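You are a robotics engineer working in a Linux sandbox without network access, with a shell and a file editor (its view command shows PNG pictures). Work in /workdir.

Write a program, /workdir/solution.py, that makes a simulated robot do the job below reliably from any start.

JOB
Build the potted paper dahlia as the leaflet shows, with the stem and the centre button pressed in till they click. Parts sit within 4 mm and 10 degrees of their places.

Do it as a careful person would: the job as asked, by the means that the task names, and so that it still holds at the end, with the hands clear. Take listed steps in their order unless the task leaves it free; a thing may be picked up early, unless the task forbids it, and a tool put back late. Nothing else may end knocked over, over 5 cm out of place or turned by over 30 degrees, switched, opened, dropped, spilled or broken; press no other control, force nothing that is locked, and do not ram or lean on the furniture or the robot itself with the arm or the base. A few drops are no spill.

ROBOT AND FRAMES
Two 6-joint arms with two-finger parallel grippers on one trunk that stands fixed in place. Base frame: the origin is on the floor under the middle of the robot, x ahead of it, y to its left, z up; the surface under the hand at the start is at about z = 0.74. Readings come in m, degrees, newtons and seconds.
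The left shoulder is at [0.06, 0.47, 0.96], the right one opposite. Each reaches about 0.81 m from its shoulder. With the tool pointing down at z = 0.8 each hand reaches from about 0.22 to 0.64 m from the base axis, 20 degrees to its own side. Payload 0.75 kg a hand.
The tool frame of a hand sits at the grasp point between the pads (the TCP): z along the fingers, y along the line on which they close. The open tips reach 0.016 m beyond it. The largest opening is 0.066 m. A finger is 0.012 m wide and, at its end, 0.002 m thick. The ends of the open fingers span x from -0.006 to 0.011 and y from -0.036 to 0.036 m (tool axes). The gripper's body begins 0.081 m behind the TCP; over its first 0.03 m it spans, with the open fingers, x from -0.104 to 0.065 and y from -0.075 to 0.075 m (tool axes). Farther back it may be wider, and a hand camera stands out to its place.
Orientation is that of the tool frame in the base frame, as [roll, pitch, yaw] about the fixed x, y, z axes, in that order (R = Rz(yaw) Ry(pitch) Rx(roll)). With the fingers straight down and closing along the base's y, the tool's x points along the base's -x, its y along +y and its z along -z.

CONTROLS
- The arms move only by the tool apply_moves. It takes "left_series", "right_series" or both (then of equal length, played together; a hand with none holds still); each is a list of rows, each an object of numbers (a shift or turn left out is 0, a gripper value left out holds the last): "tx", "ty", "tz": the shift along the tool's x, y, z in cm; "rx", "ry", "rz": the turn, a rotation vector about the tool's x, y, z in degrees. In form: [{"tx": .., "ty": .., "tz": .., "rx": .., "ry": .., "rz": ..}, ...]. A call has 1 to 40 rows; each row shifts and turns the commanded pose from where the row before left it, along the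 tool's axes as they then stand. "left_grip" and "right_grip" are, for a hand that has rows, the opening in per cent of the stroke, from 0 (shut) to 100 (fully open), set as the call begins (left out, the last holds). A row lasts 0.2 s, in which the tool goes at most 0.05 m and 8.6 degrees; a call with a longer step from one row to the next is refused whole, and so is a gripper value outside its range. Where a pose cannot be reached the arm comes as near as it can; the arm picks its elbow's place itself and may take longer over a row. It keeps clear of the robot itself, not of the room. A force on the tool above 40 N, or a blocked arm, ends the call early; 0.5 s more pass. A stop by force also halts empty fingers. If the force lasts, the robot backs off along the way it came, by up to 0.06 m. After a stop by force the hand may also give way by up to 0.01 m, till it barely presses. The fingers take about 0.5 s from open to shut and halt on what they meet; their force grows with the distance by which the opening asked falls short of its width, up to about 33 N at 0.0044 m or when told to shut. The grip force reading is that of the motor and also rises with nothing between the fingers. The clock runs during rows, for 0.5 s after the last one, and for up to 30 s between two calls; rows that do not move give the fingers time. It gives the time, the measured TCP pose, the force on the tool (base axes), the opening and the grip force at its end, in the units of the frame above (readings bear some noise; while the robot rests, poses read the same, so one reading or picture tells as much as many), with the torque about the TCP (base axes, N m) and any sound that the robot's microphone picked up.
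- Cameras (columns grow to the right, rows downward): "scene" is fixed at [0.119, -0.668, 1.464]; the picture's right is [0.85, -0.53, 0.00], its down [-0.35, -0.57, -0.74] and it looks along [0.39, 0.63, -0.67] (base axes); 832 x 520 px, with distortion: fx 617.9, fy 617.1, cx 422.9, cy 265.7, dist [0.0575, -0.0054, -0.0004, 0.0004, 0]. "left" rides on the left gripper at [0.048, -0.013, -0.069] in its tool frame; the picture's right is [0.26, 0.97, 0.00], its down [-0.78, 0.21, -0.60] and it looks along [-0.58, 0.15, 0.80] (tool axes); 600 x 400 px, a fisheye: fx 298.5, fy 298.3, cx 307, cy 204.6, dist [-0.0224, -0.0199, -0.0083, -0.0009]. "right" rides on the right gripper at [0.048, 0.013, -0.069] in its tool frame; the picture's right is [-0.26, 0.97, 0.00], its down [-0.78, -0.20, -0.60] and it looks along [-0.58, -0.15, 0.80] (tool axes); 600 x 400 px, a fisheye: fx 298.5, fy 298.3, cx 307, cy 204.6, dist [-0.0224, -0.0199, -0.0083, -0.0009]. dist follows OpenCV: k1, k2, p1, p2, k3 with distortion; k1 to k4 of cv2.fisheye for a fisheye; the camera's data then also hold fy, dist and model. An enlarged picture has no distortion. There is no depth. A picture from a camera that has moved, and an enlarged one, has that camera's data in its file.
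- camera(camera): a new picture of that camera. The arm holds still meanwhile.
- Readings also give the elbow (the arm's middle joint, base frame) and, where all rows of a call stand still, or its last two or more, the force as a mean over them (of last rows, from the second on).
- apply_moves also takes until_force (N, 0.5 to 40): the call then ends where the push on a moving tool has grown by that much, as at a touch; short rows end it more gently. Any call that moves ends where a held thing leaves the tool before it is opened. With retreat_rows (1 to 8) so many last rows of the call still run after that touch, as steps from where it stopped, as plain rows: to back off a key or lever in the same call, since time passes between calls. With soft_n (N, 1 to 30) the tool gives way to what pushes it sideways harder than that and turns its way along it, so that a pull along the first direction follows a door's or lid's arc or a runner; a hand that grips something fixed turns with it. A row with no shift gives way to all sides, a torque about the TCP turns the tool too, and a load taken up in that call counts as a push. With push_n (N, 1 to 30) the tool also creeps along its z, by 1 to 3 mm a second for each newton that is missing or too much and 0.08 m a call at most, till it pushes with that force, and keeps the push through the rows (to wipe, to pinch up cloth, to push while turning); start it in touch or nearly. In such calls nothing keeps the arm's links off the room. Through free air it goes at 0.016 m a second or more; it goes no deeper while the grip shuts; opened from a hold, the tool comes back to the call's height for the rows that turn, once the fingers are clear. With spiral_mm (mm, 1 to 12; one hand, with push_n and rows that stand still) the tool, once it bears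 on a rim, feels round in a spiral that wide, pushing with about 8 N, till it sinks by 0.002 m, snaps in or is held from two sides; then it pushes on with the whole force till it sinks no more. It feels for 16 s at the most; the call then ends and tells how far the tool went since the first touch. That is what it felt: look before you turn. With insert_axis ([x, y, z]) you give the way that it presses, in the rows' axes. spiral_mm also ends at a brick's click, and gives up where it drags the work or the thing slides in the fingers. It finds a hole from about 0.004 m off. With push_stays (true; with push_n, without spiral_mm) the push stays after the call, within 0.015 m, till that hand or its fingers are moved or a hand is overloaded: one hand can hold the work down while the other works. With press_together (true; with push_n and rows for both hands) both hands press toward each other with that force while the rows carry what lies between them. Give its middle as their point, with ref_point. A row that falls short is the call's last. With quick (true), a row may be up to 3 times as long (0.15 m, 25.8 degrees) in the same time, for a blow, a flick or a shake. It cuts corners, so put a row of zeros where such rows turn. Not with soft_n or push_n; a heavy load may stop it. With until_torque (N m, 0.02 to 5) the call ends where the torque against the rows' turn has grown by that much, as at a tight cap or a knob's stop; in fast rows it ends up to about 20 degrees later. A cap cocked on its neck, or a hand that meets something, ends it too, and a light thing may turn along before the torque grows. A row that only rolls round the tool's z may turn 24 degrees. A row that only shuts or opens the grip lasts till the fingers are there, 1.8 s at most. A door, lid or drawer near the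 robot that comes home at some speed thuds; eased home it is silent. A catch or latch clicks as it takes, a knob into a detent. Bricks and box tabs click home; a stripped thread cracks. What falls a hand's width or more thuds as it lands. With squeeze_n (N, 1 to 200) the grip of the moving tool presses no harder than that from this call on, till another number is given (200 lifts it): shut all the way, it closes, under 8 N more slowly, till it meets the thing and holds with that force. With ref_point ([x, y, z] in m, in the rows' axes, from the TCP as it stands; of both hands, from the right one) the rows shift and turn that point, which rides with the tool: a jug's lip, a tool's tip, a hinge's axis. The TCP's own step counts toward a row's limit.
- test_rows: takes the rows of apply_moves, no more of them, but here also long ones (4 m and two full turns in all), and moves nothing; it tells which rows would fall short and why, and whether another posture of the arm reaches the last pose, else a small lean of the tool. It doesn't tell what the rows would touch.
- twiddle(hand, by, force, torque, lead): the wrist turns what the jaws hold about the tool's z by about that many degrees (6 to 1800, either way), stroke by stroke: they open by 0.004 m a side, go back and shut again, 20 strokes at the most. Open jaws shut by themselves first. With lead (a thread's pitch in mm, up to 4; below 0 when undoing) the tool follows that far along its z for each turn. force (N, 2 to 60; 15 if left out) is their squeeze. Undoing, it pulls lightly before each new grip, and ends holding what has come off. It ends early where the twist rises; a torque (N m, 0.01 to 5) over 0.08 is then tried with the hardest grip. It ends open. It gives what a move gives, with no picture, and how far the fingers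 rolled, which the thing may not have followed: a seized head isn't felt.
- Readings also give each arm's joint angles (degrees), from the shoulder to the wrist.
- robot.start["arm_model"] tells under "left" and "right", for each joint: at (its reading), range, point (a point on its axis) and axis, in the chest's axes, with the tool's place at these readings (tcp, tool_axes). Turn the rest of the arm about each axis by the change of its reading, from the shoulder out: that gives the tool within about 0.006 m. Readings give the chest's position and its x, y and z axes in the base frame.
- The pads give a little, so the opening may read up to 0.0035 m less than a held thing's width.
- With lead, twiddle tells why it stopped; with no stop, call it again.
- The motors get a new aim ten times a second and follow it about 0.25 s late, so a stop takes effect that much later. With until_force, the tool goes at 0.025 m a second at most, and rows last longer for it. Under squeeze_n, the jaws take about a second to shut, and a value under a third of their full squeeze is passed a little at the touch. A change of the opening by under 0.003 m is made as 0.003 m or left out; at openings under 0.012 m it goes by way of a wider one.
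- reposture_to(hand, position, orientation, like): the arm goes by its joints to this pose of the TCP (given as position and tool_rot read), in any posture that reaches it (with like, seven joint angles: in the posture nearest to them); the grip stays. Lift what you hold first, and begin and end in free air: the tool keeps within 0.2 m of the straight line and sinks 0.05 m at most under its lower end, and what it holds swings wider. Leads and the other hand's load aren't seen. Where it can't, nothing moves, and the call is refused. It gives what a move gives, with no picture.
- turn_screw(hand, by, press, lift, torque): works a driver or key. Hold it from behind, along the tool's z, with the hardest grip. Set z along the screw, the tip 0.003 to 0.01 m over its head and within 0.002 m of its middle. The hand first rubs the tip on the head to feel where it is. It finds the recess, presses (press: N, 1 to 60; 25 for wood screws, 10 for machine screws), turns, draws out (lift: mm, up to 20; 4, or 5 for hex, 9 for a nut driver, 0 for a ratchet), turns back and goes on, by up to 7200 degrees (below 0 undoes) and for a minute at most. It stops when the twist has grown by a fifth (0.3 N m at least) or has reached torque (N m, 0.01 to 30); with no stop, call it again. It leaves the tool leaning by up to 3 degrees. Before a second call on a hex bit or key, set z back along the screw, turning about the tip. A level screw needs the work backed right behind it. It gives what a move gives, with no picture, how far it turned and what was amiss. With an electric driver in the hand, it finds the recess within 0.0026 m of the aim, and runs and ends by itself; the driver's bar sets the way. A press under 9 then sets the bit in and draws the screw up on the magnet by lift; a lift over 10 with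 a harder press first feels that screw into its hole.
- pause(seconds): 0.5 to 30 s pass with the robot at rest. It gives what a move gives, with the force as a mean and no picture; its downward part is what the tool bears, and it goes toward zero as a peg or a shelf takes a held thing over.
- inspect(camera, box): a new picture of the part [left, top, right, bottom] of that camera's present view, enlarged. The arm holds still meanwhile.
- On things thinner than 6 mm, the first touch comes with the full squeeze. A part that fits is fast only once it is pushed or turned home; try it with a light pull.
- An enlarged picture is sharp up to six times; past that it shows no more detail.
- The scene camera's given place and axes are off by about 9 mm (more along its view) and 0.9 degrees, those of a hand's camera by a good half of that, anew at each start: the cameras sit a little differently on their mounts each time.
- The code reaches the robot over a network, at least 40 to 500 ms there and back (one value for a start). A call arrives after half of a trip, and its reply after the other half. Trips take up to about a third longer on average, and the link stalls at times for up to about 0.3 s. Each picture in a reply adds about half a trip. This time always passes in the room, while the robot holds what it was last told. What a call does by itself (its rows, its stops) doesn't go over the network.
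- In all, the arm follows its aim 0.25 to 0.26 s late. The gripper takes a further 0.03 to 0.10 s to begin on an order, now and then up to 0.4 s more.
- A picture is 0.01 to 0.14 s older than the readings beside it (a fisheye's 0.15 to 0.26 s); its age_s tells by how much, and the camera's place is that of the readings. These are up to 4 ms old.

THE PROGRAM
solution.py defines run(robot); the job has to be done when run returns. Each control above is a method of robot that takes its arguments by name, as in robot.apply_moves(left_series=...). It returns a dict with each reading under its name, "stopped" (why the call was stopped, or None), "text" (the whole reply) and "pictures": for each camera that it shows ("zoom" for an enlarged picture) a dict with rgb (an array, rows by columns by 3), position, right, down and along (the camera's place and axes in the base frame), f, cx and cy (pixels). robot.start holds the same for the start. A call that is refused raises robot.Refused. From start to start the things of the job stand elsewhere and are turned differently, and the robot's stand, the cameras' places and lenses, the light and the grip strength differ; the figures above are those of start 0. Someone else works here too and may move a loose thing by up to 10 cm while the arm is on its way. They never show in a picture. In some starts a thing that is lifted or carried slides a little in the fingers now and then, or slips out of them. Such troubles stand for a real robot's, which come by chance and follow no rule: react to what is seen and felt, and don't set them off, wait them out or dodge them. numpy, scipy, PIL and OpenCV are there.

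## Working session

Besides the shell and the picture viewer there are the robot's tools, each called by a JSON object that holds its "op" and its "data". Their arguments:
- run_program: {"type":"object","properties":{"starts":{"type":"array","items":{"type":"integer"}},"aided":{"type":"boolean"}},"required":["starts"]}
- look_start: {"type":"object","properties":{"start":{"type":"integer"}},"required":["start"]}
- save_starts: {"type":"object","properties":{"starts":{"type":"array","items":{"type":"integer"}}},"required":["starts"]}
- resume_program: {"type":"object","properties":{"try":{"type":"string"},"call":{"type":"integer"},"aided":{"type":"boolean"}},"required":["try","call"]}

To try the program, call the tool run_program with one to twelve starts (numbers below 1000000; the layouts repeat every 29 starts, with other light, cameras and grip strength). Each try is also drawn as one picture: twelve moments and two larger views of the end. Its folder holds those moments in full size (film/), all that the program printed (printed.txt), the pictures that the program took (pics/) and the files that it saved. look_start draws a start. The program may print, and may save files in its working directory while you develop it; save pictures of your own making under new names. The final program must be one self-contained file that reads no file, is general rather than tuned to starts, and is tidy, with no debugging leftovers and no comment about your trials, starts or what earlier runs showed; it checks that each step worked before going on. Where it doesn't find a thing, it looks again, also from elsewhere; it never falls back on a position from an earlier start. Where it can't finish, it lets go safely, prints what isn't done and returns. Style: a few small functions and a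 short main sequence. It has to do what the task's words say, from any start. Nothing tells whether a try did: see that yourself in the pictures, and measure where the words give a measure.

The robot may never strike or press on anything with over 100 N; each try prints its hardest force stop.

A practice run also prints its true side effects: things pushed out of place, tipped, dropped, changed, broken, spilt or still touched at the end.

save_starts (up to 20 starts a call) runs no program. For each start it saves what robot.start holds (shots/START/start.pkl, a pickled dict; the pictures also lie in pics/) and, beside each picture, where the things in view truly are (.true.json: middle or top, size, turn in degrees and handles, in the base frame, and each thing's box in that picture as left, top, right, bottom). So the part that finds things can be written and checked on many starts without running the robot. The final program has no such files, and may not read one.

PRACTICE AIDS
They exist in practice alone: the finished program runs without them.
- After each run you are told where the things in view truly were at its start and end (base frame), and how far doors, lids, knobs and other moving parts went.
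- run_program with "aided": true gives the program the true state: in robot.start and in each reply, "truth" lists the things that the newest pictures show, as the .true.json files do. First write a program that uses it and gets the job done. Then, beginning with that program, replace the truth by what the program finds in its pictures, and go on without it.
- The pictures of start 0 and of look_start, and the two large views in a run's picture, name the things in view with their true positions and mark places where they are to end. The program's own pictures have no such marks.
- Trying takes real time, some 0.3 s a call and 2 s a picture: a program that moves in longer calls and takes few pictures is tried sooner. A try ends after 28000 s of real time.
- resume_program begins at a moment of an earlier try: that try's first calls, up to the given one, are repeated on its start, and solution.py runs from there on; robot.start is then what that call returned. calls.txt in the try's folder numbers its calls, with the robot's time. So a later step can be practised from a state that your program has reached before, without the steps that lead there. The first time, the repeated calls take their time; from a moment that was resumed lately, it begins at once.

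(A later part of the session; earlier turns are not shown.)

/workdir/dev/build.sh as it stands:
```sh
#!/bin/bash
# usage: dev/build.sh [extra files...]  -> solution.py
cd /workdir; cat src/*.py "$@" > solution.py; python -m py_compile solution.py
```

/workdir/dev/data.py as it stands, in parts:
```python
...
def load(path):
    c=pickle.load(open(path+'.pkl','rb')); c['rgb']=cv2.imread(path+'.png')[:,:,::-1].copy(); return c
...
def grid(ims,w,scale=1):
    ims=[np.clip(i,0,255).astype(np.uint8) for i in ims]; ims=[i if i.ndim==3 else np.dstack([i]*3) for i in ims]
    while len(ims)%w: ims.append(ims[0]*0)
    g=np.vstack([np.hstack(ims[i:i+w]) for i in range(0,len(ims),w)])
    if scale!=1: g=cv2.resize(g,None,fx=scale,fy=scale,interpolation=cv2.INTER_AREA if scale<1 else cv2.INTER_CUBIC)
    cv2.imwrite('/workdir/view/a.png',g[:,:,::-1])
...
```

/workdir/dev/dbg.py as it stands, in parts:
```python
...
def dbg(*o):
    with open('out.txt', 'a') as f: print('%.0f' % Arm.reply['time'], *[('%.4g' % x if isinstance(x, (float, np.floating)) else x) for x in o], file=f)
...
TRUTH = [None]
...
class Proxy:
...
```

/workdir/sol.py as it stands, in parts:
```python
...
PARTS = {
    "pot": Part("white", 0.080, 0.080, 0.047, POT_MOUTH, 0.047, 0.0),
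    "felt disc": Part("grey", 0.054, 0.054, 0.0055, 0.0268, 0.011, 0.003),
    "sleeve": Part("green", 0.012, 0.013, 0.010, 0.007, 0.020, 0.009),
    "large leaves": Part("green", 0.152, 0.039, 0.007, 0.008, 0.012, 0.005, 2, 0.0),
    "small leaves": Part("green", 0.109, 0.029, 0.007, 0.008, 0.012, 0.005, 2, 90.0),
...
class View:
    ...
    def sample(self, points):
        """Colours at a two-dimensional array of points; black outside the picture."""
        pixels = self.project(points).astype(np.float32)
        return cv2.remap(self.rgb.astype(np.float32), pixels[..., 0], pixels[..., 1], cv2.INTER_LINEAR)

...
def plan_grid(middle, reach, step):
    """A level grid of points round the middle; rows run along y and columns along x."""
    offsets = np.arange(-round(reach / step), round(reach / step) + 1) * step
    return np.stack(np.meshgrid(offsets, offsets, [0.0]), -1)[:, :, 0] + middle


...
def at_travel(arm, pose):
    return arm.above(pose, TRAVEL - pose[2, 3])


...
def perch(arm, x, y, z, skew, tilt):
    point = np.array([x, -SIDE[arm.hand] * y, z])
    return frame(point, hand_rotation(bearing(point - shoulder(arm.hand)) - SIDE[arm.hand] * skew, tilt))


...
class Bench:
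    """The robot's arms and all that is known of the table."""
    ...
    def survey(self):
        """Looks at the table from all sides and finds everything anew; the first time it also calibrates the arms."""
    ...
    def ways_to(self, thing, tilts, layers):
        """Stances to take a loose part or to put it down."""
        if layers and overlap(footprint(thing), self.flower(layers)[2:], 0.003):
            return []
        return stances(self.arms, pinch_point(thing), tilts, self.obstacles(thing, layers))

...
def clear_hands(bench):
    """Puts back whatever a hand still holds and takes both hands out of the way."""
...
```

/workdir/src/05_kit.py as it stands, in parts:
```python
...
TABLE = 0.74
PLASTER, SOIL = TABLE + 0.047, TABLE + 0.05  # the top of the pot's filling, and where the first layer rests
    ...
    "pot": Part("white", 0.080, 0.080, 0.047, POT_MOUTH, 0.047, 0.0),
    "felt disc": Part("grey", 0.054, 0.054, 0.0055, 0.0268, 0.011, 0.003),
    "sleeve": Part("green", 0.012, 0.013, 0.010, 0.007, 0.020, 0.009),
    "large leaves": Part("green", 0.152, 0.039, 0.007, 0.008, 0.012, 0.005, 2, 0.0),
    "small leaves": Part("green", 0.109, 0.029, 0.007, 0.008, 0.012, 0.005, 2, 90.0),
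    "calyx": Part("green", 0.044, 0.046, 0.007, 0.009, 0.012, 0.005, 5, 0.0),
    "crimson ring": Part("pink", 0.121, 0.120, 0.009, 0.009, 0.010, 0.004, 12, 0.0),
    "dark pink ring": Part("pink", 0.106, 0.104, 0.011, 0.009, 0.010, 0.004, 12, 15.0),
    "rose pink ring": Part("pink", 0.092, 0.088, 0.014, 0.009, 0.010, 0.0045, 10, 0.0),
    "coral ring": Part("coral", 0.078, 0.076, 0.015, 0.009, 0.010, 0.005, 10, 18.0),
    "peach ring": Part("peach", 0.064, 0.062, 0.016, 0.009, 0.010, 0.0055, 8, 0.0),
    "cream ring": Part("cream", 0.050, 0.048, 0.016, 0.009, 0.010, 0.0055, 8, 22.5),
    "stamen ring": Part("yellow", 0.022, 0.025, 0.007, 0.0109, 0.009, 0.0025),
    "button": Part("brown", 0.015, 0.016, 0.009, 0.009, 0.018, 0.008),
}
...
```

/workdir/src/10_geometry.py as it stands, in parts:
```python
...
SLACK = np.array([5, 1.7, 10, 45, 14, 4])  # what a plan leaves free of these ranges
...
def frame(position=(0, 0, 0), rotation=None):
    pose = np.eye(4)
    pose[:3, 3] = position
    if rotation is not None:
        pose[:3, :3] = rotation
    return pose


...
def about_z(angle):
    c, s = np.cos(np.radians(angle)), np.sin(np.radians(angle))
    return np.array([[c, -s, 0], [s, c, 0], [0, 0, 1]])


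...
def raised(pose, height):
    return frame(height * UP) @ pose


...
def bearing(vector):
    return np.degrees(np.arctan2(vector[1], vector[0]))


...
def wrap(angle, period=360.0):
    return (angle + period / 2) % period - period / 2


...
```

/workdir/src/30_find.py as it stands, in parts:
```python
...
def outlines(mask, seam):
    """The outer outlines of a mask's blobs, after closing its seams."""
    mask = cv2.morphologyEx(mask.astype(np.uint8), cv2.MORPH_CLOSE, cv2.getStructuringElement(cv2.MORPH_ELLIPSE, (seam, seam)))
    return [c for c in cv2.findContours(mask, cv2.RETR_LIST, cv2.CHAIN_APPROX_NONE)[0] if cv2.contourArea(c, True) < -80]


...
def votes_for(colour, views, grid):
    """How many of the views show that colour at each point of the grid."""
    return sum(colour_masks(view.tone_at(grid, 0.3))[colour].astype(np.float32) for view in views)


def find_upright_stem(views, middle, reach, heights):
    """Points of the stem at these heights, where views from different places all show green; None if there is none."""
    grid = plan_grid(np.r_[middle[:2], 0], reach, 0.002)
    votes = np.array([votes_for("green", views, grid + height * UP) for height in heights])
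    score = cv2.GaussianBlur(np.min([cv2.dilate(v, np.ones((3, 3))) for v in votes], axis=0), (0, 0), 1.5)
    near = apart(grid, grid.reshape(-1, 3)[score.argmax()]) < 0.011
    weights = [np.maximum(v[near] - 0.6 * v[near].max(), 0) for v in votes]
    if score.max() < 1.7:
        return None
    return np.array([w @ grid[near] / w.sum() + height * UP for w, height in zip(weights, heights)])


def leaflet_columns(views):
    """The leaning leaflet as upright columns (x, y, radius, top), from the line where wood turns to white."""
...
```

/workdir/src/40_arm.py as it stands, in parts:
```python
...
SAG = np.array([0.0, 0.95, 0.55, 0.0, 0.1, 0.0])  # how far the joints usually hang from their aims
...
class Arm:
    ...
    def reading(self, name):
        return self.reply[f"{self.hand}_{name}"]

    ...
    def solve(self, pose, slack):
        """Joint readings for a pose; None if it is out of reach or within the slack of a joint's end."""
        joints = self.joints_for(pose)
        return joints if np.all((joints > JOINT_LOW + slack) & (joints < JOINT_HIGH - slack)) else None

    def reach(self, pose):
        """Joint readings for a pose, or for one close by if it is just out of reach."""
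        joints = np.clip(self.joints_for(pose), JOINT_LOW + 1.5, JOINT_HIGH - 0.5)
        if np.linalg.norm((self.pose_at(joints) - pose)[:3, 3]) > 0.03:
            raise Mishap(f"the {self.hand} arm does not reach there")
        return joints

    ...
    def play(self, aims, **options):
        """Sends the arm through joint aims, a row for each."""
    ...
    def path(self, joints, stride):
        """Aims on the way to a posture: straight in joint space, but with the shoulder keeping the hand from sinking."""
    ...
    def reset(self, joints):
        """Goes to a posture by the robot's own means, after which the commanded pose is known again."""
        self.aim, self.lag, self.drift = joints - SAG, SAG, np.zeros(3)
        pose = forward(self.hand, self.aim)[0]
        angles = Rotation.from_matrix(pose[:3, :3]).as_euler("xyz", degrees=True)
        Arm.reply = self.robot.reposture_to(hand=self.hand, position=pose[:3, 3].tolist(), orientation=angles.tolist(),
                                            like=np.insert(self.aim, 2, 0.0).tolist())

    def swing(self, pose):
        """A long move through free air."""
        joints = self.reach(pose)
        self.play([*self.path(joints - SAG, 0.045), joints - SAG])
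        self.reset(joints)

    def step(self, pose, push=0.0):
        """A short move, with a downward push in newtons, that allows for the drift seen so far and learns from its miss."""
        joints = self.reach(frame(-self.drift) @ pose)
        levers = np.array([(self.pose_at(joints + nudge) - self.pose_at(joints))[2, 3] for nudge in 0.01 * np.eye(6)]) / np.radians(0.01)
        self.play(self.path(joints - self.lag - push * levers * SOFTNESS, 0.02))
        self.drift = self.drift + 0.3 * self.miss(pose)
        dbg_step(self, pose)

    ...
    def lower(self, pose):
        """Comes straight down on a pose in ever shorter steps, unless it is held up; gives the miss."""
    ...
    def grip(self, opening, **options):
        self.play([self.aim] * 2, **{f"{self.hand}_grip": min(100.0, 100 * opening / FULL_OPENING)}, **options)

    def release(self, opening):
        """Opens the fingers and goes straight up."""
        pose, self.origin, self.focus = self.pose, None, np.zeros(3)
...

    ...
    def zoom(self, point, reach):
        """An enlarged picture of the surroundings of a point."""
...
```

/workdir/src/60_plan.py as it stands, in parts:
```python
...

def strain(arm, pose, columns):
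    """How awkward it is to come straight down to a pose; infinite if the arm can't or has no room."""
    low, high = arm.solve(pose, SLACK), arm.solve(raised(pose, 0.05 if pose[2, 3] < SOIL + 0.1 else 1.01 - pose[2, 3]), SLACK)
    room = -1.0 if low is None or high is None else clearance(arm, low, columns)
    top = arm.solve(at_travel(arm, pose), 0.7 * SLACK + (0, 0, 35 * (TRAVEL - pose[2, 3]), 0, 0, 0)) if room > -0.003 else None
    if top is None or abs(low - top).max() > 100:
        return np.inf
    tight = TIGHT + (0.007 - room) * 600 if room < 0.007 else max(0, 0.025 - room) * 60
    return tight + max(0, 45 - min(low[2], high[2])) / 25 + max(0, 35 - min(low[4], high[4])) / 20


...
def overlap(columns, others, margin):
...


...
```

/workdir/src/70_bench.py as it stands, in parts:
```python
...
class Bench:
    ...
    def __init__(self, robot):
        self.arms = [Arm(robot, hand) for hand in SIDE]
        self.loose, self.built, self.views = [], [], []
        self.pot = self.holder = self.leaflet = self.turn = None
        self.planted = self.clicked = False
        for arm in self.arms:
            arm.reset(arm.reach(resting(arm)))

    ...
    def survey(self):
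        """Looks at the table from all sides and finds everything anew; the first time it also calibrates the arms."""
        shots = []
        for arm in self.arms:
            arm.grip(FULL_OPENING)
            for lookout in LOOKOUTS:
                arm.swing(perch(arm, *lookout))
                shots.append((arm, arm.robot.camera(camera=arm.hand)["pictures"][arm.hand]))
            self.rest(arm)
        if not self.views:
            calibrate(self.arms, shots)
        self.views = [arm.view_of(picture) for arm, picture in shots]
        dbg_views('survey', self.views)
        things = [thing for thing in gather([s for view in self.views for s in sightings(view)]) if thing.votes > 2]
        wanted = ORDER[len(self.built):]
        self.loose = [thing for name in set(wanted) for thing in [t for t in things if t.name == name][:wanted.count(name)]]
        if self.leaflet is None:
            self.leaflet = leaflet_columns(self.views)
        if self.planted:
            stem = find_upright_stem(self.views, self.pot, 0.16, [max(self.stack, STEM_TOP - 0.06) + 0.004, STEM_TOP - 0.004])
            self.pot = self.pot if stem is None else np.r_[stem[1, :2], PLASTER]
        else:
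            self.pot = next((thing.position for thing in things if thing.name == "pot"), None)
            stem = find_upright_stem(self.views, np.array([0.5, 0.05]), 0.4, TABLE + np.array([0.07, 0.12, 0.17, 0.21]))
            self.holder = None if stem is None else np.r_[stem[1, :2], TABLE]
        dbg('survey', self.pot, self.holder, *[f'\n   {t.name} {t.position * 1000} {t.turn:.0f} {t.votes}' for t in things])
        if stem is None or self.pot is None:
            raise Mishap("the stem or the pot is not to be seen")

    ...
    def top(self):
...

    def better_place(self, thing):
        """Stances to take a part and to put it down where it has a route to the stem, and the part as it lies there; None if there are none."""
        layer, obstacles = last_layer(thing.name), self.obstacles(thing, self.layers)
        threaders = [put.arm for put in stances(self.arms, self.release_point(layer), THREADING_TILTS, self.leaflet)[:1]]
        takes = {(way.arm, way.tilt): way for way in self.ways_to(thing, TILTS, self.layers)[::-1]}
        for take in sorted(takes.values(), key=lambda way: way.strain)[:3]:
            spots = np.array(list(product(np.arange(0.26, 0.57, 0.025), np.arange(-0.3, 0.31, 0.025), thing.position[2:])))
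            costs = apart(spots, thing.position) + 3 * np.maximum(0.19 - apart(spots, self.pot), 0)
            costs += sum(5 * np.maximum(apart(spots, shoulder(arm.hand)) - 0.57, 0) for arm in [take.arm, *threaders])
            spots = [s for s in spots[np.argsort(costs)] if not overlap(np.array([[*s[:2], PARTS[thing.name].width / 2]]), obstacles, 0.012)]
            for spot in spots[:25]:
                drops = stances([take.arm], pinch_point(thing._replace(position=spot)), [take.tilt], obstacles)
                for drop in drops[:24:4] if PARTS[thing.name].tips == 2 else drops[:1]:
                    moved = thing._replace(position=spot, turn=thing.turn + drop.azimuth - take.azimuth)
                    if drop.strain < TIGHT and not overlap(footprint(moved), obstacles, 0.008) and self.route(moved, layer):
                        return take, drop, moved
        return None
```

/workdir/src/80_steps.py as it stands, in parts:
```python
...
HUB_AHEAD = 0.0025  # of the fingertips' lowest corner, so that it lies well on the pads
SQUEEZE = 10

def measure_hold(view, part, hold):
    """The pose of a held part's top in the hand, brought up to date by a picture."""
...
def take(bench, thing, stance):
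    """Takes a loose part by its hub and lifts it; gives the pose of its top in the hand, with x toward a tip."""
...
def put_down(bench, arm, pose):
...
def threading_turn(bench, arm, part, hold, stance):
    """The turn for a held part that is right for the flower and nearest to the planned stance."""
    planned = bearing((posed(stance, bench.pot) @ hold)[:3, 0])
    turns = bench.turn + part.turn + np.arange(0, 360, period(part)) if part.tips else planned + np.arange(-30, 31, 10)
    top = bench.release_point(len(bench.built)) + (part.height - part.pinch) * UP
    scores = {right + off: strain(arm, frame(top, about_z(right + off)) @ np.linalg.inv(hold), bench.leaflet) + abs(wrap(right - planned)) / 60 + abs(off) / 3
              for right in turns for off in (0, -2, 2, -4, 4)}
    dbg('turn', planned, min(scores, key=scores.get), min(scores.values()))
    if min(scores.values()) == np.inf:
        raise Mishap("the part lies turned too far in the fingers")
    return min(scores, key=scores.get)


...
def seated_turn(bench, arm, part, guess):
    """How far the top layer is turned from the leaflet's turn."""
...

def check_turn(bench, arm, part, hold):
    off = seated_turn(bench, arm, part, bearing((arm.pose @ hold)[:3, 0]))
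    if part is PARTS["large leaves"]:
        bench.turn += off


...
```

```bash
cd /workdir
python - <<'EOF'
def sub(f,a,b):
    s=open(f).read(); assert s.count(a)==1,(f,a,s.count(a)); open(f,'w').write(s.replace(a,b))
sub('src/40_arm.py','''    def swing(self, pose):
        """A long move through free air."""
        joints = self.reach(pose)
        self.play([*self.path(joints - SAG, 0.045), joints - SAG])''','''    def swing(self, pose):
        """A long move through free air."""
        joints = self.reach(pose)
        self.play([*self.path(joints - SAG, 0.045), joints - SAG])''')
EOF
cat > dev/e21.py <<'EOF'


def gentle(arm, pose, slow):
    if not slow: return arm.swing(pose)
    joints = arm.reach(pose); aims = np.vstack([arm.aim, arm.path(joints - SAG, 0.045)]); n = 3 * len(aims)
    u = (1 - np.cos(np.linspace(0, np.pi, n + 1)[1:])) / 2 * (len(aims) - 1)
    arm.play([*np.array([np.interp(u, np.arange(len(aims)), a) for a in aims.T]).T, joints - SAG]); arm.reset(joints)


def true_hold(view, top):
    t = TRUTH[0]; t = t['things'] if isinstance(t, dict) else t
    x = min(t, key=lambda x: np.linalg.norm(np.array(x['centre']) - top))
    return np.r_[(np.array(x['centre']) - view.hand[:3, 3]) * 1000 @ about_z(bearing(view.hand[:3, 2])), x['tilt']]


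def run(robot):
    global SQUEEZE
    robot = Proxy(robot); b = Bench(robot); b.survey(); b.turn = 90
    names = ['crimson ring', 'sleeve', 'coral ring', 'dark pink ring', 'sleeve', 'peach ring', 'rose pink ring', 'sleeve', 'cream ring']
    for k in names: PARTS[k] = PARTS[k]._replace(pinch=0.004 if k == 'sleeve' else 0.001)
    for n, name in enumerate(names + names):
        SQUEEZE, slow = (4, 10)[n % 2], (n // 2 + int(b.pot[0] * 1000)) % 2
        options = [(w, t) for t in b.loose if t.name == name for w in b.ways_to(t, (30, 35), None)[:1]]
        if not options: continue
        way, th = min(options, key=lambda o: o[0].strain); arm, part = way.arm, PARTS[name]
        try:
            dbg('X pick', name, SQUEEZE, 'slow' if slow else 'fast')
            hold = take(b, th, way); home = at_travel(arm, arm.origin); side = -25 if arm.aim[5] > 0 else 25
            far = perch(arm, 0.45, 0.03, 1.025, side, 32) if abs(home[1, 3]) > 0.15 else perch(arm, 0.35, 0.3, 1.025, side, 32)
            for k in range(6):
                if k: gentle(arm, far, slow); gentle(arm, home, slow)
                view = arm.zoom((arm.pose @ hold)[:3, 3], part.hub + 0.008); hold = measure_hold(view, part, hold)
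                dbg('X at', k, arm.reading('finger_gap') * 1000, arm.reading('grasp_force'), *(hold[:3, 3] * 1000), *true_hold(view, (view.hand @ hold)[:3, 3]))
            pose = arm.origin; pose = raised(pose, th.position[2] - (pose @ hold)[2, 3]); put_down(b, arm, pose)
            b.loose = [t._replace(position=np.r_[(pose @ hold)[:2, 3], t.position[2]], turn=bearing((pose @ hold)[:3, 0])) if t is th else t for t in b.loose]
        except Mishap as m:
            dbg('X MISHAP', name, SQUEEZE, m); clear_hands(b)
            try: b.survey()
            except Mishap: pass
EOF
dev/build.sh dev/dbg.py dev/e21.py
```

```text
(no output)
```

{"op": "run_program", "data": {"starts": [1,3,6,8], "aided": true}}

```text
start 1: the program ran to its end; ended at 2211 s after 1733 calls; force stops 0; side effects: none; picture: runs/028_start1/film.png
truly, at the start (base frame, m): weighted clay pot middle [0.457, 0.021, 0.765], turned -91.0 degrees; felt soil disc middle [0.342, 0.018, 0.745], turned 107.0 degrees; stem sleeve middle [0.339, -0.105, 0.75], turned -48.0 degrees; large leaf pair middle [0.582, 0.194, 0.746], turned 86.0 degrees; stem sleeve middle [0.497, 0.161, 0.75], turned -167.0 degrees; small leaf pair middle [0.466, -0.249, 0.746], turned -102.0 degrees; stem sleeve middle [0.267, -0.013, 0.75], turned -40.0 degrees; star calyx middle [0.258, 0.078, 0.746], turned 108.0 degrees; crimson petal ring middle [0.353, 0.26, 0.745], turned -83.0 degrees; dark pink petal ring middle [0.621, -0.246, 0.746], turned 10.0 degrees; rose pink petal ring middle [0.294, -0.222, 0.748], turned -95.0 degrees; coral petal ring middle [0.486, 0.266, 0.749], turned -2.0 degrees; peach petal ring middle [0.494, -0.127, 0.749], turned -163.0 degrees; cream petal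 ring middle [0.443, 0.144, 0.749], turned 81.0 degrees; stamen ring middle [0.269, -0.058, 0.745], turned -131.0 degrees; flower stem middle [0.567, 0.004, 0.858], turned -11.0 degrees
truly, at the end (base frame, m): weighted clay pot middle [0.457, 0.021, 0.765], turned -91.0 degrees; felt soil disc middle [0.342, 0.018, 0.745], turned 107.0 degrees; large leaf pair middle [0.582, 0.194, 0.746], turned 86.0 degrees; stem sleeve middle [0.497, 0.161, 0.75], turned -167.0 degrees; small leaf pair middle [0.466, -0.249, 0.746], turned -102.0 degrees; stem sleeve middle [0.264, -0.009, 0.75], turned -51.0 degrees; star calyx middle [0.258, 0.078, 0.746], turned 108.0 degrees; crimson petal ring middle [0.41, 0.095, 0.766], turned -124.0 degrees; dark pink petal ring middle [0.612, -0.25, 0.746], turned 28.0 degrees; rose pink petal ring middle [0.366, -0.192, 0.748], turned -125.0 degrees; coral petal ring middle [0.473, 0.236, 0.749], turned -7.0 degrees; peach petal ring middle [0.491, -0.134, 0.749], turned -175.0 degrees; cream petal ring middle [0.425, 0.168, 0.752], turned 175.0 degrees; stamen ring middle [0.269, -0.058, 0.745], turned -131.0 degrees; flower stem middle [0.567, 0.004, 0.858], turned -11.0 degrees; centre button middle [0.524, 0.127, 0.749], turned -91.0 degrees

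start 3: the program ran to its end; ended at 2538 s after 1736 calls; force stops 0; side effects: none; picture: runs/028_start3/film.png
truly, at the start (base frame, m): weighted clay pot middle [0.434, 0.071, 0.765], turned 98.0 degrees; felt soil disc middle [0.223, 0.124, 0.745], turned 165.0 degrees; stem sleeve middle [0.297, -0.006, 0.75], turned -53.0 degrees; large leaf pair middle [0.538, 0.319, 0.746], turned -99.0 degrees; stem sleeve middle [0.339, 0.169, 0.75], turned -58.0 degrees; small leaf pair middle [0.371, -0.138, 0.746], turned -109.0 degrees; stem sleeve middle [0.427, 0.297, 0.75], turned -26.0 degrees; star calyx middle [0.236, 0.228, 0.746], turned 165.0 degrees; crimson petal ring middle [0.262, 0.389, 0.745], turned -90.0 degrees; dark pink petal ring middle [0.495, -0.117, 0.746], turned -71.0 degrees; rose pink petal ring middle [0.239, -0.088, 0.748], turned -75.0 degrees; coral petal ring middle [0.421, 0.391, 0.749], turned 41.0 degrees; peach petal ring middle [0.422, 0.175, 0.749], turned -93.0 degrees; cream petal ring middle [0.307, 0.1, 0.749], turned -174.0 degrees; stamen ring middle [0.532, 0.048, 0.745], turned 73.0 degrees; flower stem middle [0.54, 0.15, 0.858], turned -15.0 degrees
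truly, at the end (base frame, m): weighted clay pot middle [0.434, 0.071, 0.765], turned 98.0 degrees; felt soil disc middle [0.223, 0.124, 0.745], turned 165.0 degrees; stem sleeve middle [0.355, 0.235, 0.746], turned 20.0 degrees; large leaf pair middle [0.538, 0.319, 0.746], turned -99.0 degrees; stem sleeve middle [0.339, 0.169, 0.75], turned -58.0 degrees; small leaf pair middle [0.371, -0.138, 0.746], turned -109.0 degrees; stem sleeve middle [0.427, 0.297, 0.75], turned -26.0 degrees; star calyx middle [0.236, 0.228, 0.746], turned 165.0 degrees; crimson petal ring middle [0.268, 0.393, 0.745], turned -87.0 degrees; dark pink petal ring middle [0.489, -0.124, 0.746], turned -74.0 degrees; rose pink petal ring middle [0.24, -0.153, 0.748], turned -82.0 degrees; coral petal ring middle [0.413, 0.396, 0.749], turned 45.0 degrees; peach petal ring middle [0.419, 0.182, 0.749], turned -111.0 degrees; cream petal ring middle [0.303, 0.092, 0.749], turned 160.0 degrees; stamen ring middle [0.532, 0.048, 0.745], turned 73.0 degrees; flower stem middle [0.54, 0.15, 0.858], turned -15.0 degrees

start 6: the program ran to its end; ended at 2195 s after 1722 calls; force stops 0; side effects: none; picture: runs/028_start6/film.png
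truly, at the start (base frame, m): weighted clay pot middle [0.445, -0.025, 0.765], turned -90.0 degrees; felt soil disc middle [0.271, 0.013, 0.745], turned -118.0 degrees; stem sleeve middle [0.363, -0.083, 0.75], turned 3.0 degrees; large leaf pair middle [0.595, 0.241, 0.746], turned 82.0 degrees; stem sleeve middle [0.481, 0.064, 0.75], turned 131.0 degrees; small leaf pair middle [0.416, -0.275, 0.746], turned -90.0 degrees; stem sleeve middle [0.55, -0.091, 0.75], turned 114.0 degrees; star calyx middle [0.327, 0.1, 0.746], turned -94.0 degrees; crimson petal ring middle [0.322, 0.208, 0.745], turned -86.0 degrees; dark pink petal ring middle [0.531, -0.266, 0.746], turned 17.0 degrees; rose pink petal ring middle [0.3, -0.26, 0.748], turned -158.0 degrees; coral petal ring middle [0.465, 0.134, 0.749], turned 1.0 degrees; peach petal ring middle [0.454, -0.135, 0.749], turned -123.0 degrees; cream petal ring middle [0.289, -0.098, 0.749], turned 142.0 degrees; stamen ring middle [0.354, 0.026, 0.745], turned -39.0 degrees; flower stem middle [0.556, 0.0, 0.858], turned -31.0 degrees
truly, at the end (base frame, m): weighted clay pot middle [0.445, -0.025, 0.765], turned -90.0 degrees; felt soil disc middle [0.271, 0.013, 0.745], turned -118.0 degrees; stem sleeve middle [0.363, -0.083, 0.75], turned 3.0 degrees; large leaf pair middle [0.595, 0.241, 0.746], turned 82.0 degrees; stem sleeve middle [0.481, 0.064, 0.75], turned 131.0 degrees; small leaf pair middle [0.416, -0.275, 0.746], turned -90.0 degrees; stem sleeve middle [0.541, -0.092, 0.75], turned 135.0 degrees; star calyx middle [0.327, 0.1, 0.746], turned -94.0 degrees; crimson petal ring middle [0.315, 0.216, 0.745], turned -84.0 degrees; dark pink petal ring middle [0.53, -0.266, 0.746], turned -2.0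 degrees; rose pink petal ring middle [0.293, -0.263, 0.748], turned -154.0 degrees; coral petal ring middle [0.46, 0.136, 0.749], turned -15.0 degrees; peach petal ring middle [0.448, -0.141, 0.749], turned -115.0 degrees; cream petal ring middle [0.386, 0.175, 0.749], turned 177.0 degrees; stamen ring middle [0.354, 0.026, 0.745], turned -39.0 degrees; flower stem middle [0.556, 0.0, 0.858], turned -31.0 degrees

start 8: the program ran to its end; ended at 2661 s after 1687 calls; force stops 0; side effects: none; picture: runs/028_start8/film.png
truly, at the start (base frame, m): weighted clay pot middle [0.38, 0.092, 0.765], turned 6.0 degrees; felt soil disc middle [0.371, -0.028, 0.745], turned -114.0 degrees; stem sleeve middle [0.473, 0.078, 0.75], turned -79.0 degrees; large leaf pair middle [0.622, 0.278, 0.746], turned -102.0 degrees; stem sleeve middle [0.302, 0.038, 0.75], turned 82.0 degrees; small leaf pair middle [0.5, -0.161, 0.746], turned -97.0 degrees; stem sleeve middle [0.298, -0.027, 0.75], turned -159.0 degrees; star calyx middle [0.523, 0.272, 0.746], turned 102.0 degrees; crimson petal ring middle [0.362, 0.319, 0.745], turned -103.0 degrees; dark pink petal ring middle [0.61, -0.141, 0.746], turned 10.0 degrees; rose pink petal ring middle [0.346, -0.16, 0.748], turned -47.0 degrees; coral petal ring middle [0.502, 0.379, 0.749], turned -177.0 degrees; peach petal ring middle [0.487, -0.006, 0.749], turned -87.0 degrees; cream petal ring middle [0.501, 0.139, 0.749], turned -156.0 degrees; stamen ring middle [0.568, 0.039, 0.745], turned 165.0 degrees; flower stem middle [0.673, 0.145, 0.858], turned -12.0 degrees
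truly, at the end (base frame, m): weighted clay pot middle [0.38, 0.092, 0.765], turned 6.0 degrees; felt soil disc middle [0.371, -0.028, 0.745], turned -114.0 degrees; stem sleeve middle [0.467, 0.08, 0.75], turned -80.0 degrees; large leaf pair middle [0.622, 0.278, 0.746], turned -102.0 degrees; stem sleeve middle [0.38, 0.024, 0.75], turned 72.0 degrees; small leaf pair middle [0.5, -0.161, 0.746], turned -97.0 degrees; stem sleeve middle [0.298, -0.027, 0.75], turned -159.0 degrees; star calyx middle [0.523, 0.272, 0.746], turned 102.0 degrees; crimson petal ring middle [0.365, 0.318, 0.745], turned -115.0 degrees; dark pink petal ring middle [0.598, -0.147, 0.746], turned 7.0 degrees; rose pink petal ring middle [0.343, -0.168, 0.748], turned -54.0 degrees; coral petal ring middle [0.5, 0.188, 0.749], turned -134.0 degrees; peach petal ring middle [0.386, -0.27, 0.749], turned -95.0 degrees; cream petal ring middle [0.505, 0.153, 0.753], turned -134.0 degrees; stamen ring middle [0.568, 0.039, 0.745], turned 165.0 degrees; flower stem middle [0.673, 0.145, 0.858], turned -12.0 degrees
```

```bash
cd /workdir; cat > dev/t24.py <<'EOF'
import re,sys,glob,numpy as np
for d in sys.argv[1:]:
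    print('--',d[-6:]); line=''; prev=None
    for l in open(d+'/out.txt'):
        w=l.split()
        if len(w)>2 and w[1]=='X':
            if w[2]=='MISHAP': line+=' MISHAP '+' '.join(w[-2:])
            elif w[2]=='pick': print(line) if line else 0; line=w[3][:4]+' '+w[-2]+w[-1][0]; prev=None
            else:
                a=np.array(w[3:],float); cur=a[6:10]
                if prev is None: line+=' g%.1f up%.1f ah%.1f'%(a[1],a[3]*.5-a[5]*.866,a[3]*.866+a[5]*.5)
                else:
                    m=cur-prev; line+=' (%.0f,%.0f,t%.0f)'%(m[0],m[2],cur[3]) if abs(m[2])>1.6 or abs(m[0])>2.2 or abs(m[3])>3 else ' .'
                prev=cur
        elif 'REPLY' in l: line+=' ['+' '.join(w[4:6])+']'
        elif 'gripped' in l: line+=' z%+.1f'%float(l.strip(' ]\n').split()[-1])
        elif '_hover' in l: line+=' h%+.1f'%float(re.search(r'off \[(.*?)\]',l)[1].split()[2])
    print(line)
EOF
python dev/t24.py runs/028_start*
```

```text
-- start1
crim 4s h-2.0 z+3.0 [row 3] MISHAP was stopped
slee 10s h-1.4 MISHAP its place
cora 4f h-1.3 z+3.6 g16.7 up6.0 ah0.1 . . . . .
dark 10f h-1.1 z+2.1 g17.3 up7.1 ah-0.2 . . . . .
slee 4s h-1.6 z+0.1 g12.7 up16.3 ah1.7 . . . . .
peac 10s h-1.0 z+3.0 g16.2 up6.0 ah-0.6 . (-1,-5,t5) . . .
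rose 4f h-1.0 z+2.0 g16.7 up6.8 ah1.2 . . . . .
slee 10f h+0.2 z-0.7 g12.4 up12.5 ah5.6 . . (-1,-2,t2) . .
crea 4s h-1.6 z+4.6 g16.7 up4.8 ah-0.1 . . . . .
crim 10s h-2.1 z+2.9 g16.2 up6.1 ah2.5 (1,-4,t1) [row 19] MISHAP was stopped
slee 4s h-2.5 z-1.5 g12.7 up19.6 ah3.5 . . . . .
cora 10s h-1.0 z+3.2 g16.2 up5.3 ah1.0 . . [row 8] MISHAP was stopped
dark 4f h-0.9 z+2.0 g16.7 up6.7 ah2.0 . . . (-0,-3,t1) .
slee 10f h-1.6 z-0.0 g12.4 up16.3 ah2.3 . . . . .
peac 4s h-2.2 z+3.9 g16.5 up6.0 ah-1.3 . . . . .
rose 10s h-0.3 z+1.2 g16.2 up2.9 ah1.2 [row 15] MISHAP was stopped
slee 4f h+0.1 z-0.3 g12.7 up15.8 ah1.6 . . . . .
crea 10f h-2.6 MISHAP its place
-- start3
crim 4s h-0.9 z+1.7 MISHAP crimson ring
slee 10s h-0.4 z-0.8 g13.2 up17.9 ah3.0 . . . . .
cora 4f h-0.4 z+2.3 g16.5 up5.7 ah0.1 . . . . .
dark 10f h-1.8 z+2.1 g16.2 up5.4 ah1.3 (-0,-8,t7) . . . .
slee 4s h-0.0 z-0.3 g12.7 up19.0 ah3.8 . . . . .
peac 10s h-0.1 z+3.2 g17.4 up5.7 ah1.6 . . . . .
rose 4f h+2.9 MISHAP its place
slee 10f h-0.4 z+0.0 g12.6 up16.7 ah2.8 . . . . [row 5] MISHAP was stopped
crea 4s h-3.0 z+4.5 g17.6 up3.3 ah-0.8 . . . . .
crim 10s h-1.8 z+2.5 g16.8 up6.1 ah2.0 . . . . .
slee 4f h-0.2 MISHAP its place
cora 10f h-0.2 z+2.4 g16.2 up5.1 ah1.3 . . . . .
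dark 4s h-1.8 z+2.0 g16.4 up5.5 ah1.2 . . . . .
slee 10s h+1.2 MISHAP its place
peac 4f h-0.5 z+3.1 g16.5 up4.8 ah0.1 (-0,-3,t1) . . . .
rose 10f h+0.7 z+2.4 g16.2 up5.4 ah1.8 . (1,-2,t9) . . .
slee 4s h+0.7 MISHAP its place
crea 10s h-2.9 z+3.4 g16.2 up3.9 ah0.4 . . [row 37] MISHAP was stopped
-- start6
crim 4f h-1.7 z+1.8 g16.6 up6.4 ah1.9 . . . . .
slee 10f h+0.2 z+0.5 g13.3 up14.9 ah1.6 . . . . .
cora 4s h-0.9 z+3.0 g17.3 up5.6 ah1.7 . . . . .
dark 10s h-0.1 z+1.9 g17.3 up6.5 ah-0.4 . . . . .
slee 4f h+0.4 z-0.9 g12.6 up16.8 ah1.6 . . (0,-2,t2) . .
peac 10f h-0.9 z+3.4 g16.2 up4.8 ah-0.1 . . . . .
rose 4s h-1.0 z+2.9 g17.6 up5.7 ah1.0 . . . . .
slee 10s h+0.2 z+2.1 g12.6 up13.6 ah-0.7 . . . . .
crea 4f h-1.0 z+3.4 g16.6 up3.0 ah1.2 . . . . .
crim 10f h-1.3 z+1.6 g16.2 up6.0 ah2.3 . . (1,-7,t2) . .
slee 4s h-0.1 z-0.1 g13.0 up16.4 ah0.2 . . . . .
cora 10s h-1.0 z+2.6 g16.2 up4.3 ah2.5 . . . . .
dark 4f h-0.0 z+2.0 g17.3 up6.8 ah1.8 . . . . . [row 1] MISHAP was stopped
slee 10f h+0.5 z-1.0 g12.6 up16.5 ah1.5 . . . . .
peac 4s h-0.3 z+2.5 g16.6 up5.3 ah-0.9 . . . . .
rose 10s h-0.5 z+1.9 g17.3 up6.5 ah1.2 . . . . .
slee 4f h+0.5 z-0.2 g12.6 up15.6 ah1.5 . . . . .
crea 10f h-1.1 z+2.8 g16.2 up4.7 ah-0.3 (-1,-3,t1) . [row 9] MISHAP was stopped
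-- start8
crim 4f h-1.0 z+1.2 g17.5 up6.5 ah5.5 (-0,-4,t25) . . . .
slee 10f h-2.6 z+0.1 g12.5 up15.0 ah2.9 . . . . .
cora 4s h+0.3 z+2.3 g17.5 up5.6 ah1.1 . . . . .
dark 10s h-0.8 z+2.3 g17.2 up6.5 ah1.7 . . . . .
slee 4f h-2.6 z-0.7 g12.5 up17.1 ah3.7 . . . . .
peac 10f h-2.1 z+2.9 g16.2 up4.3 ah0.1 [row 10] MISHAP was stopped
rose 4s h-1.5 z+2.6 g16.8 up6.1 ah0.7 . . . (1,-5,t2) .
slee 10s h-2.6 z-2.1 g12.5 up17.3 ah3.8 . . . (-0,-2,t1) .
crea 4f h-0.3 z+3.4 g16.2 up5.2 ah-2.0 . . . . .
crim 10f h-1.5 z+1.7 g16.2 up5.6 ah1.9 (-0,-6,t2) . . . . [row 3] MISHAP was stopped
slee 4s h-2.6 z+0.6 g12.5 up15.5 ah1.9 . . . . .
cora 10s h+0.3 z+2.3 g16.2 up4.8 ah1.2 . . . . [row 21] MISHAP was stopped
dark 4f h-0.5 z+2.2 g17.5 up6.6 ah2.2 . . . . .
slee 10f h+1.4 MISHAP its place
peac 4s h-2.0 z+2.7 g16.5 up4.7 ah0.2 . (-0,-3,t1) [row 25] MISHAP was stopped
rose 10s h-1.3 z+2.4 g16.2 up4.7 ah2.0 . . (0,-4,t4) . .
slee 4f h-0.4 z-3.7 g13.5 up20.1 ah2.9 . . . . .
```

```bash
cd /workdir
cat > /tmp/y.py <<'EOF'
import glob,pickle,re
for d in sorted(glob.glob('runs/02[678]_start*')):
    seen=set(); o=[]
    for f in sorted(glob.glob(d+'/v/*.truth')):
        t=pickle.load(open(f,'rb')); t=t['things'] if isinstance(t,dict) else t
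        for x in t:
            k=(x['name'],round(x['centre'][0],2),round(x['centre'][1],2),round(x['tilt']/10))
            if x['tilt']>6 and x['foot_top_z'][0]<0.752 and k not in seen: seen.add(k); o.append('%s %s %s t%d'%(f[-9:-6],x['name'].split()[0 if 'sleeve' not in x['name'] else 1],x['centre'],x['tilt']))
    if o: print(d[5:],'; '.join(o[:9]))
EOF
python /tmp/y.py; python - <<'EOF'
import sys; sys.path.insert(0,'/workdir/dev'); from data import *
print(sorted(glob.glob('runs/028_start1/film/*'))[-4:])
ims=[cv2.imread(sorted(glob.glob(f'runs/028_start{s}/film/*'))[-1])[:,:,::-1] for s in (1,3,6,8)]
print(ims[0].shape); grid(ims,2,0.9*832/ims[0].shape[1])
EOF
```

```text
026_start3 098 peach [0.424, 0.165, 0.752] t28
026_start7 086 dark [0.185, -0.049, 0.08] t148
027_start3 059 coral [0.548, 0.063, 0.753] t174; 102 coral [0.55, 0.066, 0.752] t175
028_start1 143 crimson [0.41, 0.095, 0.766] t28; 143 cream [0.424, 0.169, 0.752] t31
028_start3 125 sleeve [0.355, 0.235, 0.746] t90
028_start8 171 cream [0.505, 0.153, 0.753] t43
['runs/028_start1/film/08_1236s.png', 'runs/028_start1/film/09_1529s.png', 'runs/028_start1/film/10_1880s.png', 'runs/028_start1/film/11_2211s.png']
(400, 640, 3)
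```

View /workdir/view/a.png

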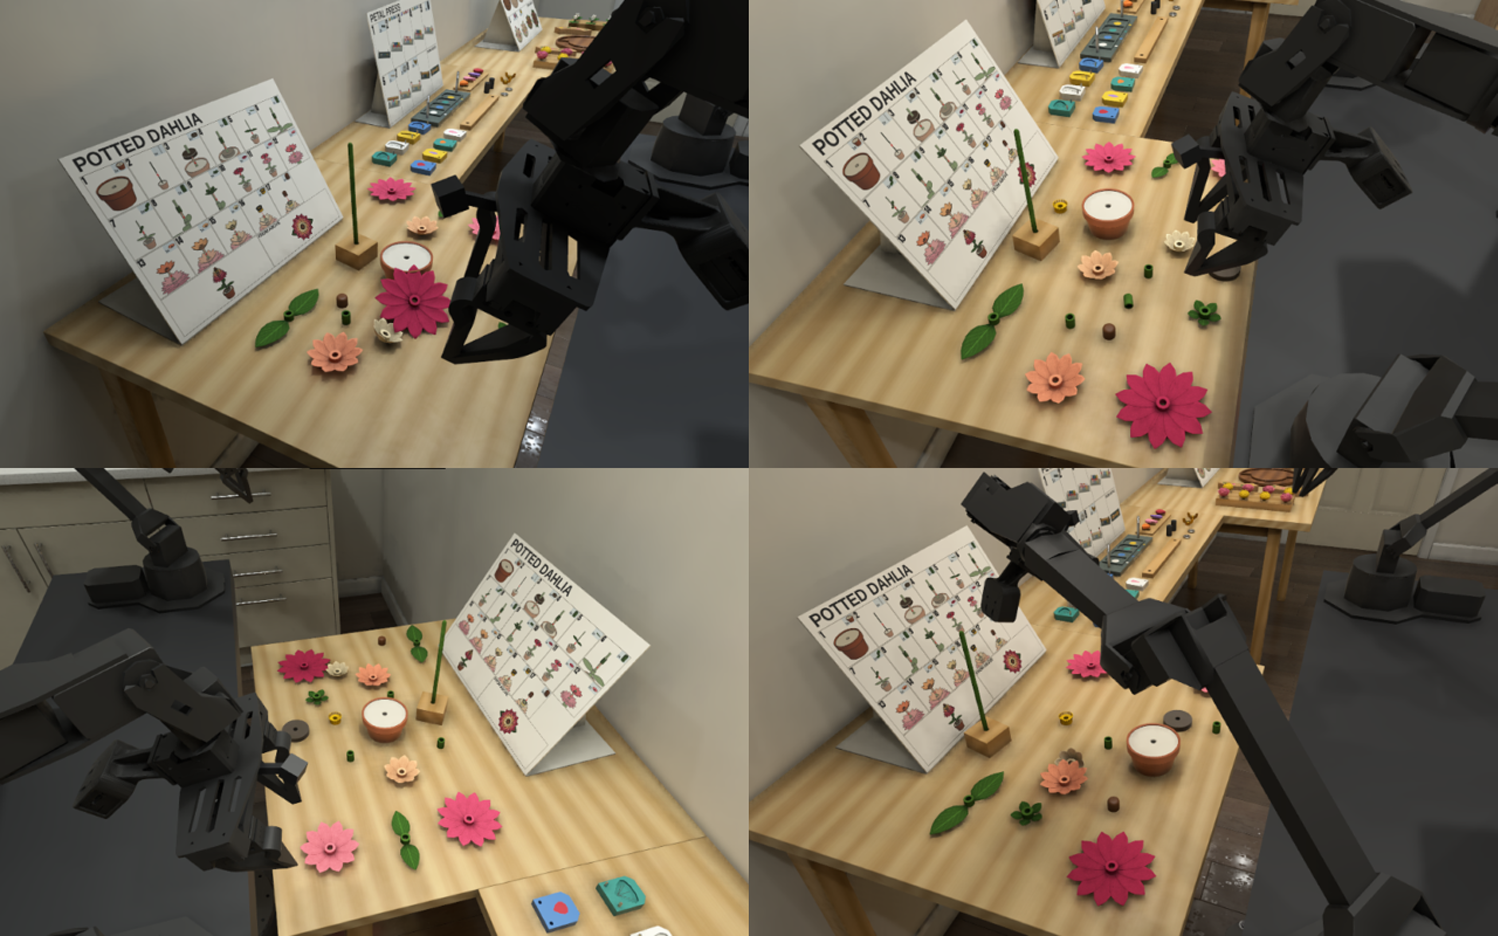

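```bash
cd /workdir
python - <<'EOF'
def sub(f,a,b):
    s=open(f).read(); assert s.count(a)==1,(f,a,s.count(a)); open(f,'w').write(s.replace(a,b))
k='src/05_kit.py'
sub(k,'0.009, 0.009, 0.010, 0.004, 12, 0.0)','0.009, 0.009, 0.010, 0.002, 12, 0.0)')
sub(k,'0.011, 0.009, 0.010, 0.004, 12, 15.0)','0.011, 0.009, 0.010, 0.0025, 12, 15.0)')
sub(k,'0.010, 0.0045, 10, 0.0)','0.010, 0.003, 10, 0.0)')
sub(k,'0.010, 0.005, 10, 18.0)','0.010, 0.003, 10, 18.0)')
sub(k,'0.010, 0.0055, 8, 0.0)','0.010, 0.0035, 8, 0.0)')
sub(k,'0.010, 0.0055, 8, 22.5)','0.010, 0.004, 8, 22.5)')
sub(k,'0.012, 0.005, 2, 0.0)','0.012, 0.004, 2, 0.0)')
sub(k,'0.012, 0.005, 2, 90.0)','0.012, 0.004, 2, 90.0)')
sub(k,'0.012, 0.005, 5, 0.0)','0.012, 0.004, 5, 0.0)')
sub(k,'0.0268, 0.011, 0.003)','0.0268, 0.011, 0.002)')
sub(k,'0.0109, 0.009, 0.0025)','0.0109, 0.009, 0.0015)')
sub(k,'0.009, 0.018, 0.008)','0.009, 0.018, 0.006)')
sub(k,'0.007, 0.020, 0.009)','0.007, 0.020, 0.007)')
sub('src/80_steps.py','SQUEEZE = 10','SQUEEZE = 6')
sub('src/40_arm.py','''        """A long move through free air."""
        joints = self.reach(pose)
        self.play([*self.path(joints - SAG, 0.045), joints - SAG])''','''        """A long move through free air, slower with something in the hand."""
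        joints = self.reach(pose)
        self.play([*self.path(joints - SAG, 0.045 if self.origin is None else 0.02), joints - SAG])''')
sub('src/60_plan.py','''def strain(arm, pose, columns):''','''def strain(arm, pose, columns, slack=SLACK):''')
sub('src/60_plan.py','''arm.solve(pose, SLACK), arm.solve(raised(pose, 0.05 if pose[2, 3] < SOIL + 0.1 else 1.01 - pose[2, 3]), SLACK)''','''arm.solve(pose, slack), arm.solve(raised(pose, 0.05 if pose[2, 3] < SOIL + 0.1 else 1.01 - pose[2, 3]), slack)''')
sub('src/60_plan.py','0.7 * SLACK + (0, 0, 35','0.7 * slack + (0, 0, 35')
sub('src/30_find.py','''def find_upright_stem(''','''def table_outline(views):
    """The outline of the table's free top."""
    grid = plan_grid(np.array([0.45, 0.05, TABLE]), 0.5, 0.004)
    seeing = sum(view.sample(grid).any(axis=-1).astype(int) for view in views)
    outline = max(outlines(votes_for("wood", views, grid) >= np.maximum(0.5 * seeing, 2), 3), key=cv2.contourArea)
    return grid[outline[..., 1], outline[..., 0], :2].astype(np.float32)


def find_upright_stem(''')
b='src/70_bench.py'
sub(b,'self.pot = self.holder = self.leaflet = self.turn = None','self.pot = self.holder = self.leaflet = self.table = self.turn = None')
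sub(b,'            self.leaflet = leaflet_columns(self.views)','            self.leaflet, self.table = leaflet_columns(self.views), table_outline(self.views)')
sub(b,'''            spots = [s for s in spots[np.argsort(costs)] if not overlap(np.array([[*s[:2], PARTS[thing.name].width / 2]]), obstacles, 0.012)]''',
'''            spots = [spot for spot in spots[np.argsort(costs)] if self.has_room(spot, PARTS[thing.name].width / 2, obstacles)]''')
sub(b,'''    def better_place(self''','''    def has_room(self, spot, radius, obstacles):
        inside = cv2.pointPolygonTest(self.table, spot[:2].tolist(), True)
        return inside > max(0.7 * radius, 0.03) and not overlap(np.array([[*spot[:2], radius]]), obstacles, 0.012)

    def better_place(self''')
sub(b,'np.arange(0.26, 0.57, 0.025), np.arange(-0.3, 0.31, 0.025)','np.arange(0.235, 0.6, 0.025), np.arange(-0.3, 0.41, 0.025)')
s='src/80_steps.py'
sub(s,'''    scores = {right + off: strain(arm, frame(top, about_z(right + off)) @ np.linalg.inv(hold), bench.leaflet) + abs(wrap(right - planned)) / 60 + abs(off) / 3
              for right in turns for off in (0, -2, 2, -4, 4)}''','''    scores = {right + off: strain(arm, frame(top, about_z(right + off)) @ np.linalg.inv(hold), bench.leaflet, 0.4 * SLACK)
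              + abs(wrap(right - planned)) / 60 + abs(off) / 3 for right in turns for off in (0, -2, 2, -4, 4)}''')
sub(s,'''def check_turn(bench, arm, part, hold):
    off = seated_turn(bench, arm, part, bearing((arm.pose @ hold)[:3, 0]))
    if part is PARTS["large leaves"]:
        bench.turn += off
''','''def turn_ring(bench, arm, part, pose, angle):
    """Takes the top ring by its hub again, where the hand had it in that pose, and turns it on the stem."""
    axis = frame(bench.top)
    pose = raised(pose, bench.stack - part.height + part.pinch + 0.003 - pose[2, 3])
    start, end = (axis @ frame(rotation=about_z(share * angle)) @ np.linalg.inv(axis) @ pose for share in (-0.5, 0.5))
    arm.grip(2 * part.hub + 0.007)
    arm.lower(start)
    arm.grip(0.0, squeeze_n=SQUEEZE)
    for pose in (start, end, end):
        arm.step(raised(pose, 0.003))
    arm.release(2 * part.hub + 0.01)


def check_turn(bench, arm, part, pose, hold):
    """The large leaves set the flower's turn as they have come to lie; a ring that is off is turned right."""
    for _ in range(3):
        off = seated_turn(bench, arm, part, bearing((pose @ hold)[:3, 0]))
        if part is PARTS["large leaves"]:
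            bench.turn += off
        if part.colour == "green" or abs(off) < 6:
            break
        turn_ring(bench, arm, part, pose, -off)
''')
sub(s,'check_turn(bench, arm, part, hold)\n','check_turn(bench, arm, part, pose, hold)\n')
EOF
dev/mksol.sh; cat dev/t13.py | head -30
```

```text
import sys,time; sys.path.insert(0,'dev')
from data import *
from sol import *
import sol
def bench_of(s):
    class R: start=pickle.load(open('shots/0/start.pkl','rb'))
    b=Bench.__new__(Bench); b.arms=[Arm(R,h) for h in SIDE]; b.built=[]; b.planted=False; b.loose=[]; b.turn=90
    for t in truth(s):
        n=NAME.get(t['name']); c=np.array(t['centre'])
        if n=='pot': b.pot=np.r_[c[:2],SOIL]
        elif n=='stem': b.holder=np.r_[c[:2],TABLE]
        elif n: b.loose.append(Thing(n,np.r_[c[:2],TABLE+PARTS[n].height],t['yaw'],9))
    a=bearing(b.holder); m=b.holder+0.08*heading(a*0)
    b.leaflet=np.array([[*(m+(back+0.012)*heading(0.)+al*heading(90.))[:2],0.014,TABLE+1.73*(back+0.012)] for back in np.arange(0,.15,.02) for al in np.arange(-.24,.25,.02)])
    return b
if __name__=='__main__':
  for s in map(int,sys.argv[1:]):
    b=bench_of(s); t=time.time(); b.choose_turn(); o=[]; t1=time.time()-t
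    for th in b.loose:
        r=b.route(th,ORDER.index(th.name) if th.name!='sleeve' else 5)
        if not r: o.append(f'NO {th.name} d={apart(th.position,b.pot):.2f} takes {len(b.ways_to(th,THREADING_TILTS,ORDER.index(th.name)))}/{len(b.ways_to(th,THREADING_TILTS+OTHER_TILTS))}')
        elif r[0]>2.2: o.append(f'{th.name} {r[0]:.1f}')
    print(s,len(b.loose),'turn',b.turn,'%.0fs %.0fs'%(t1,time.time()-t),o,flush=True)
```

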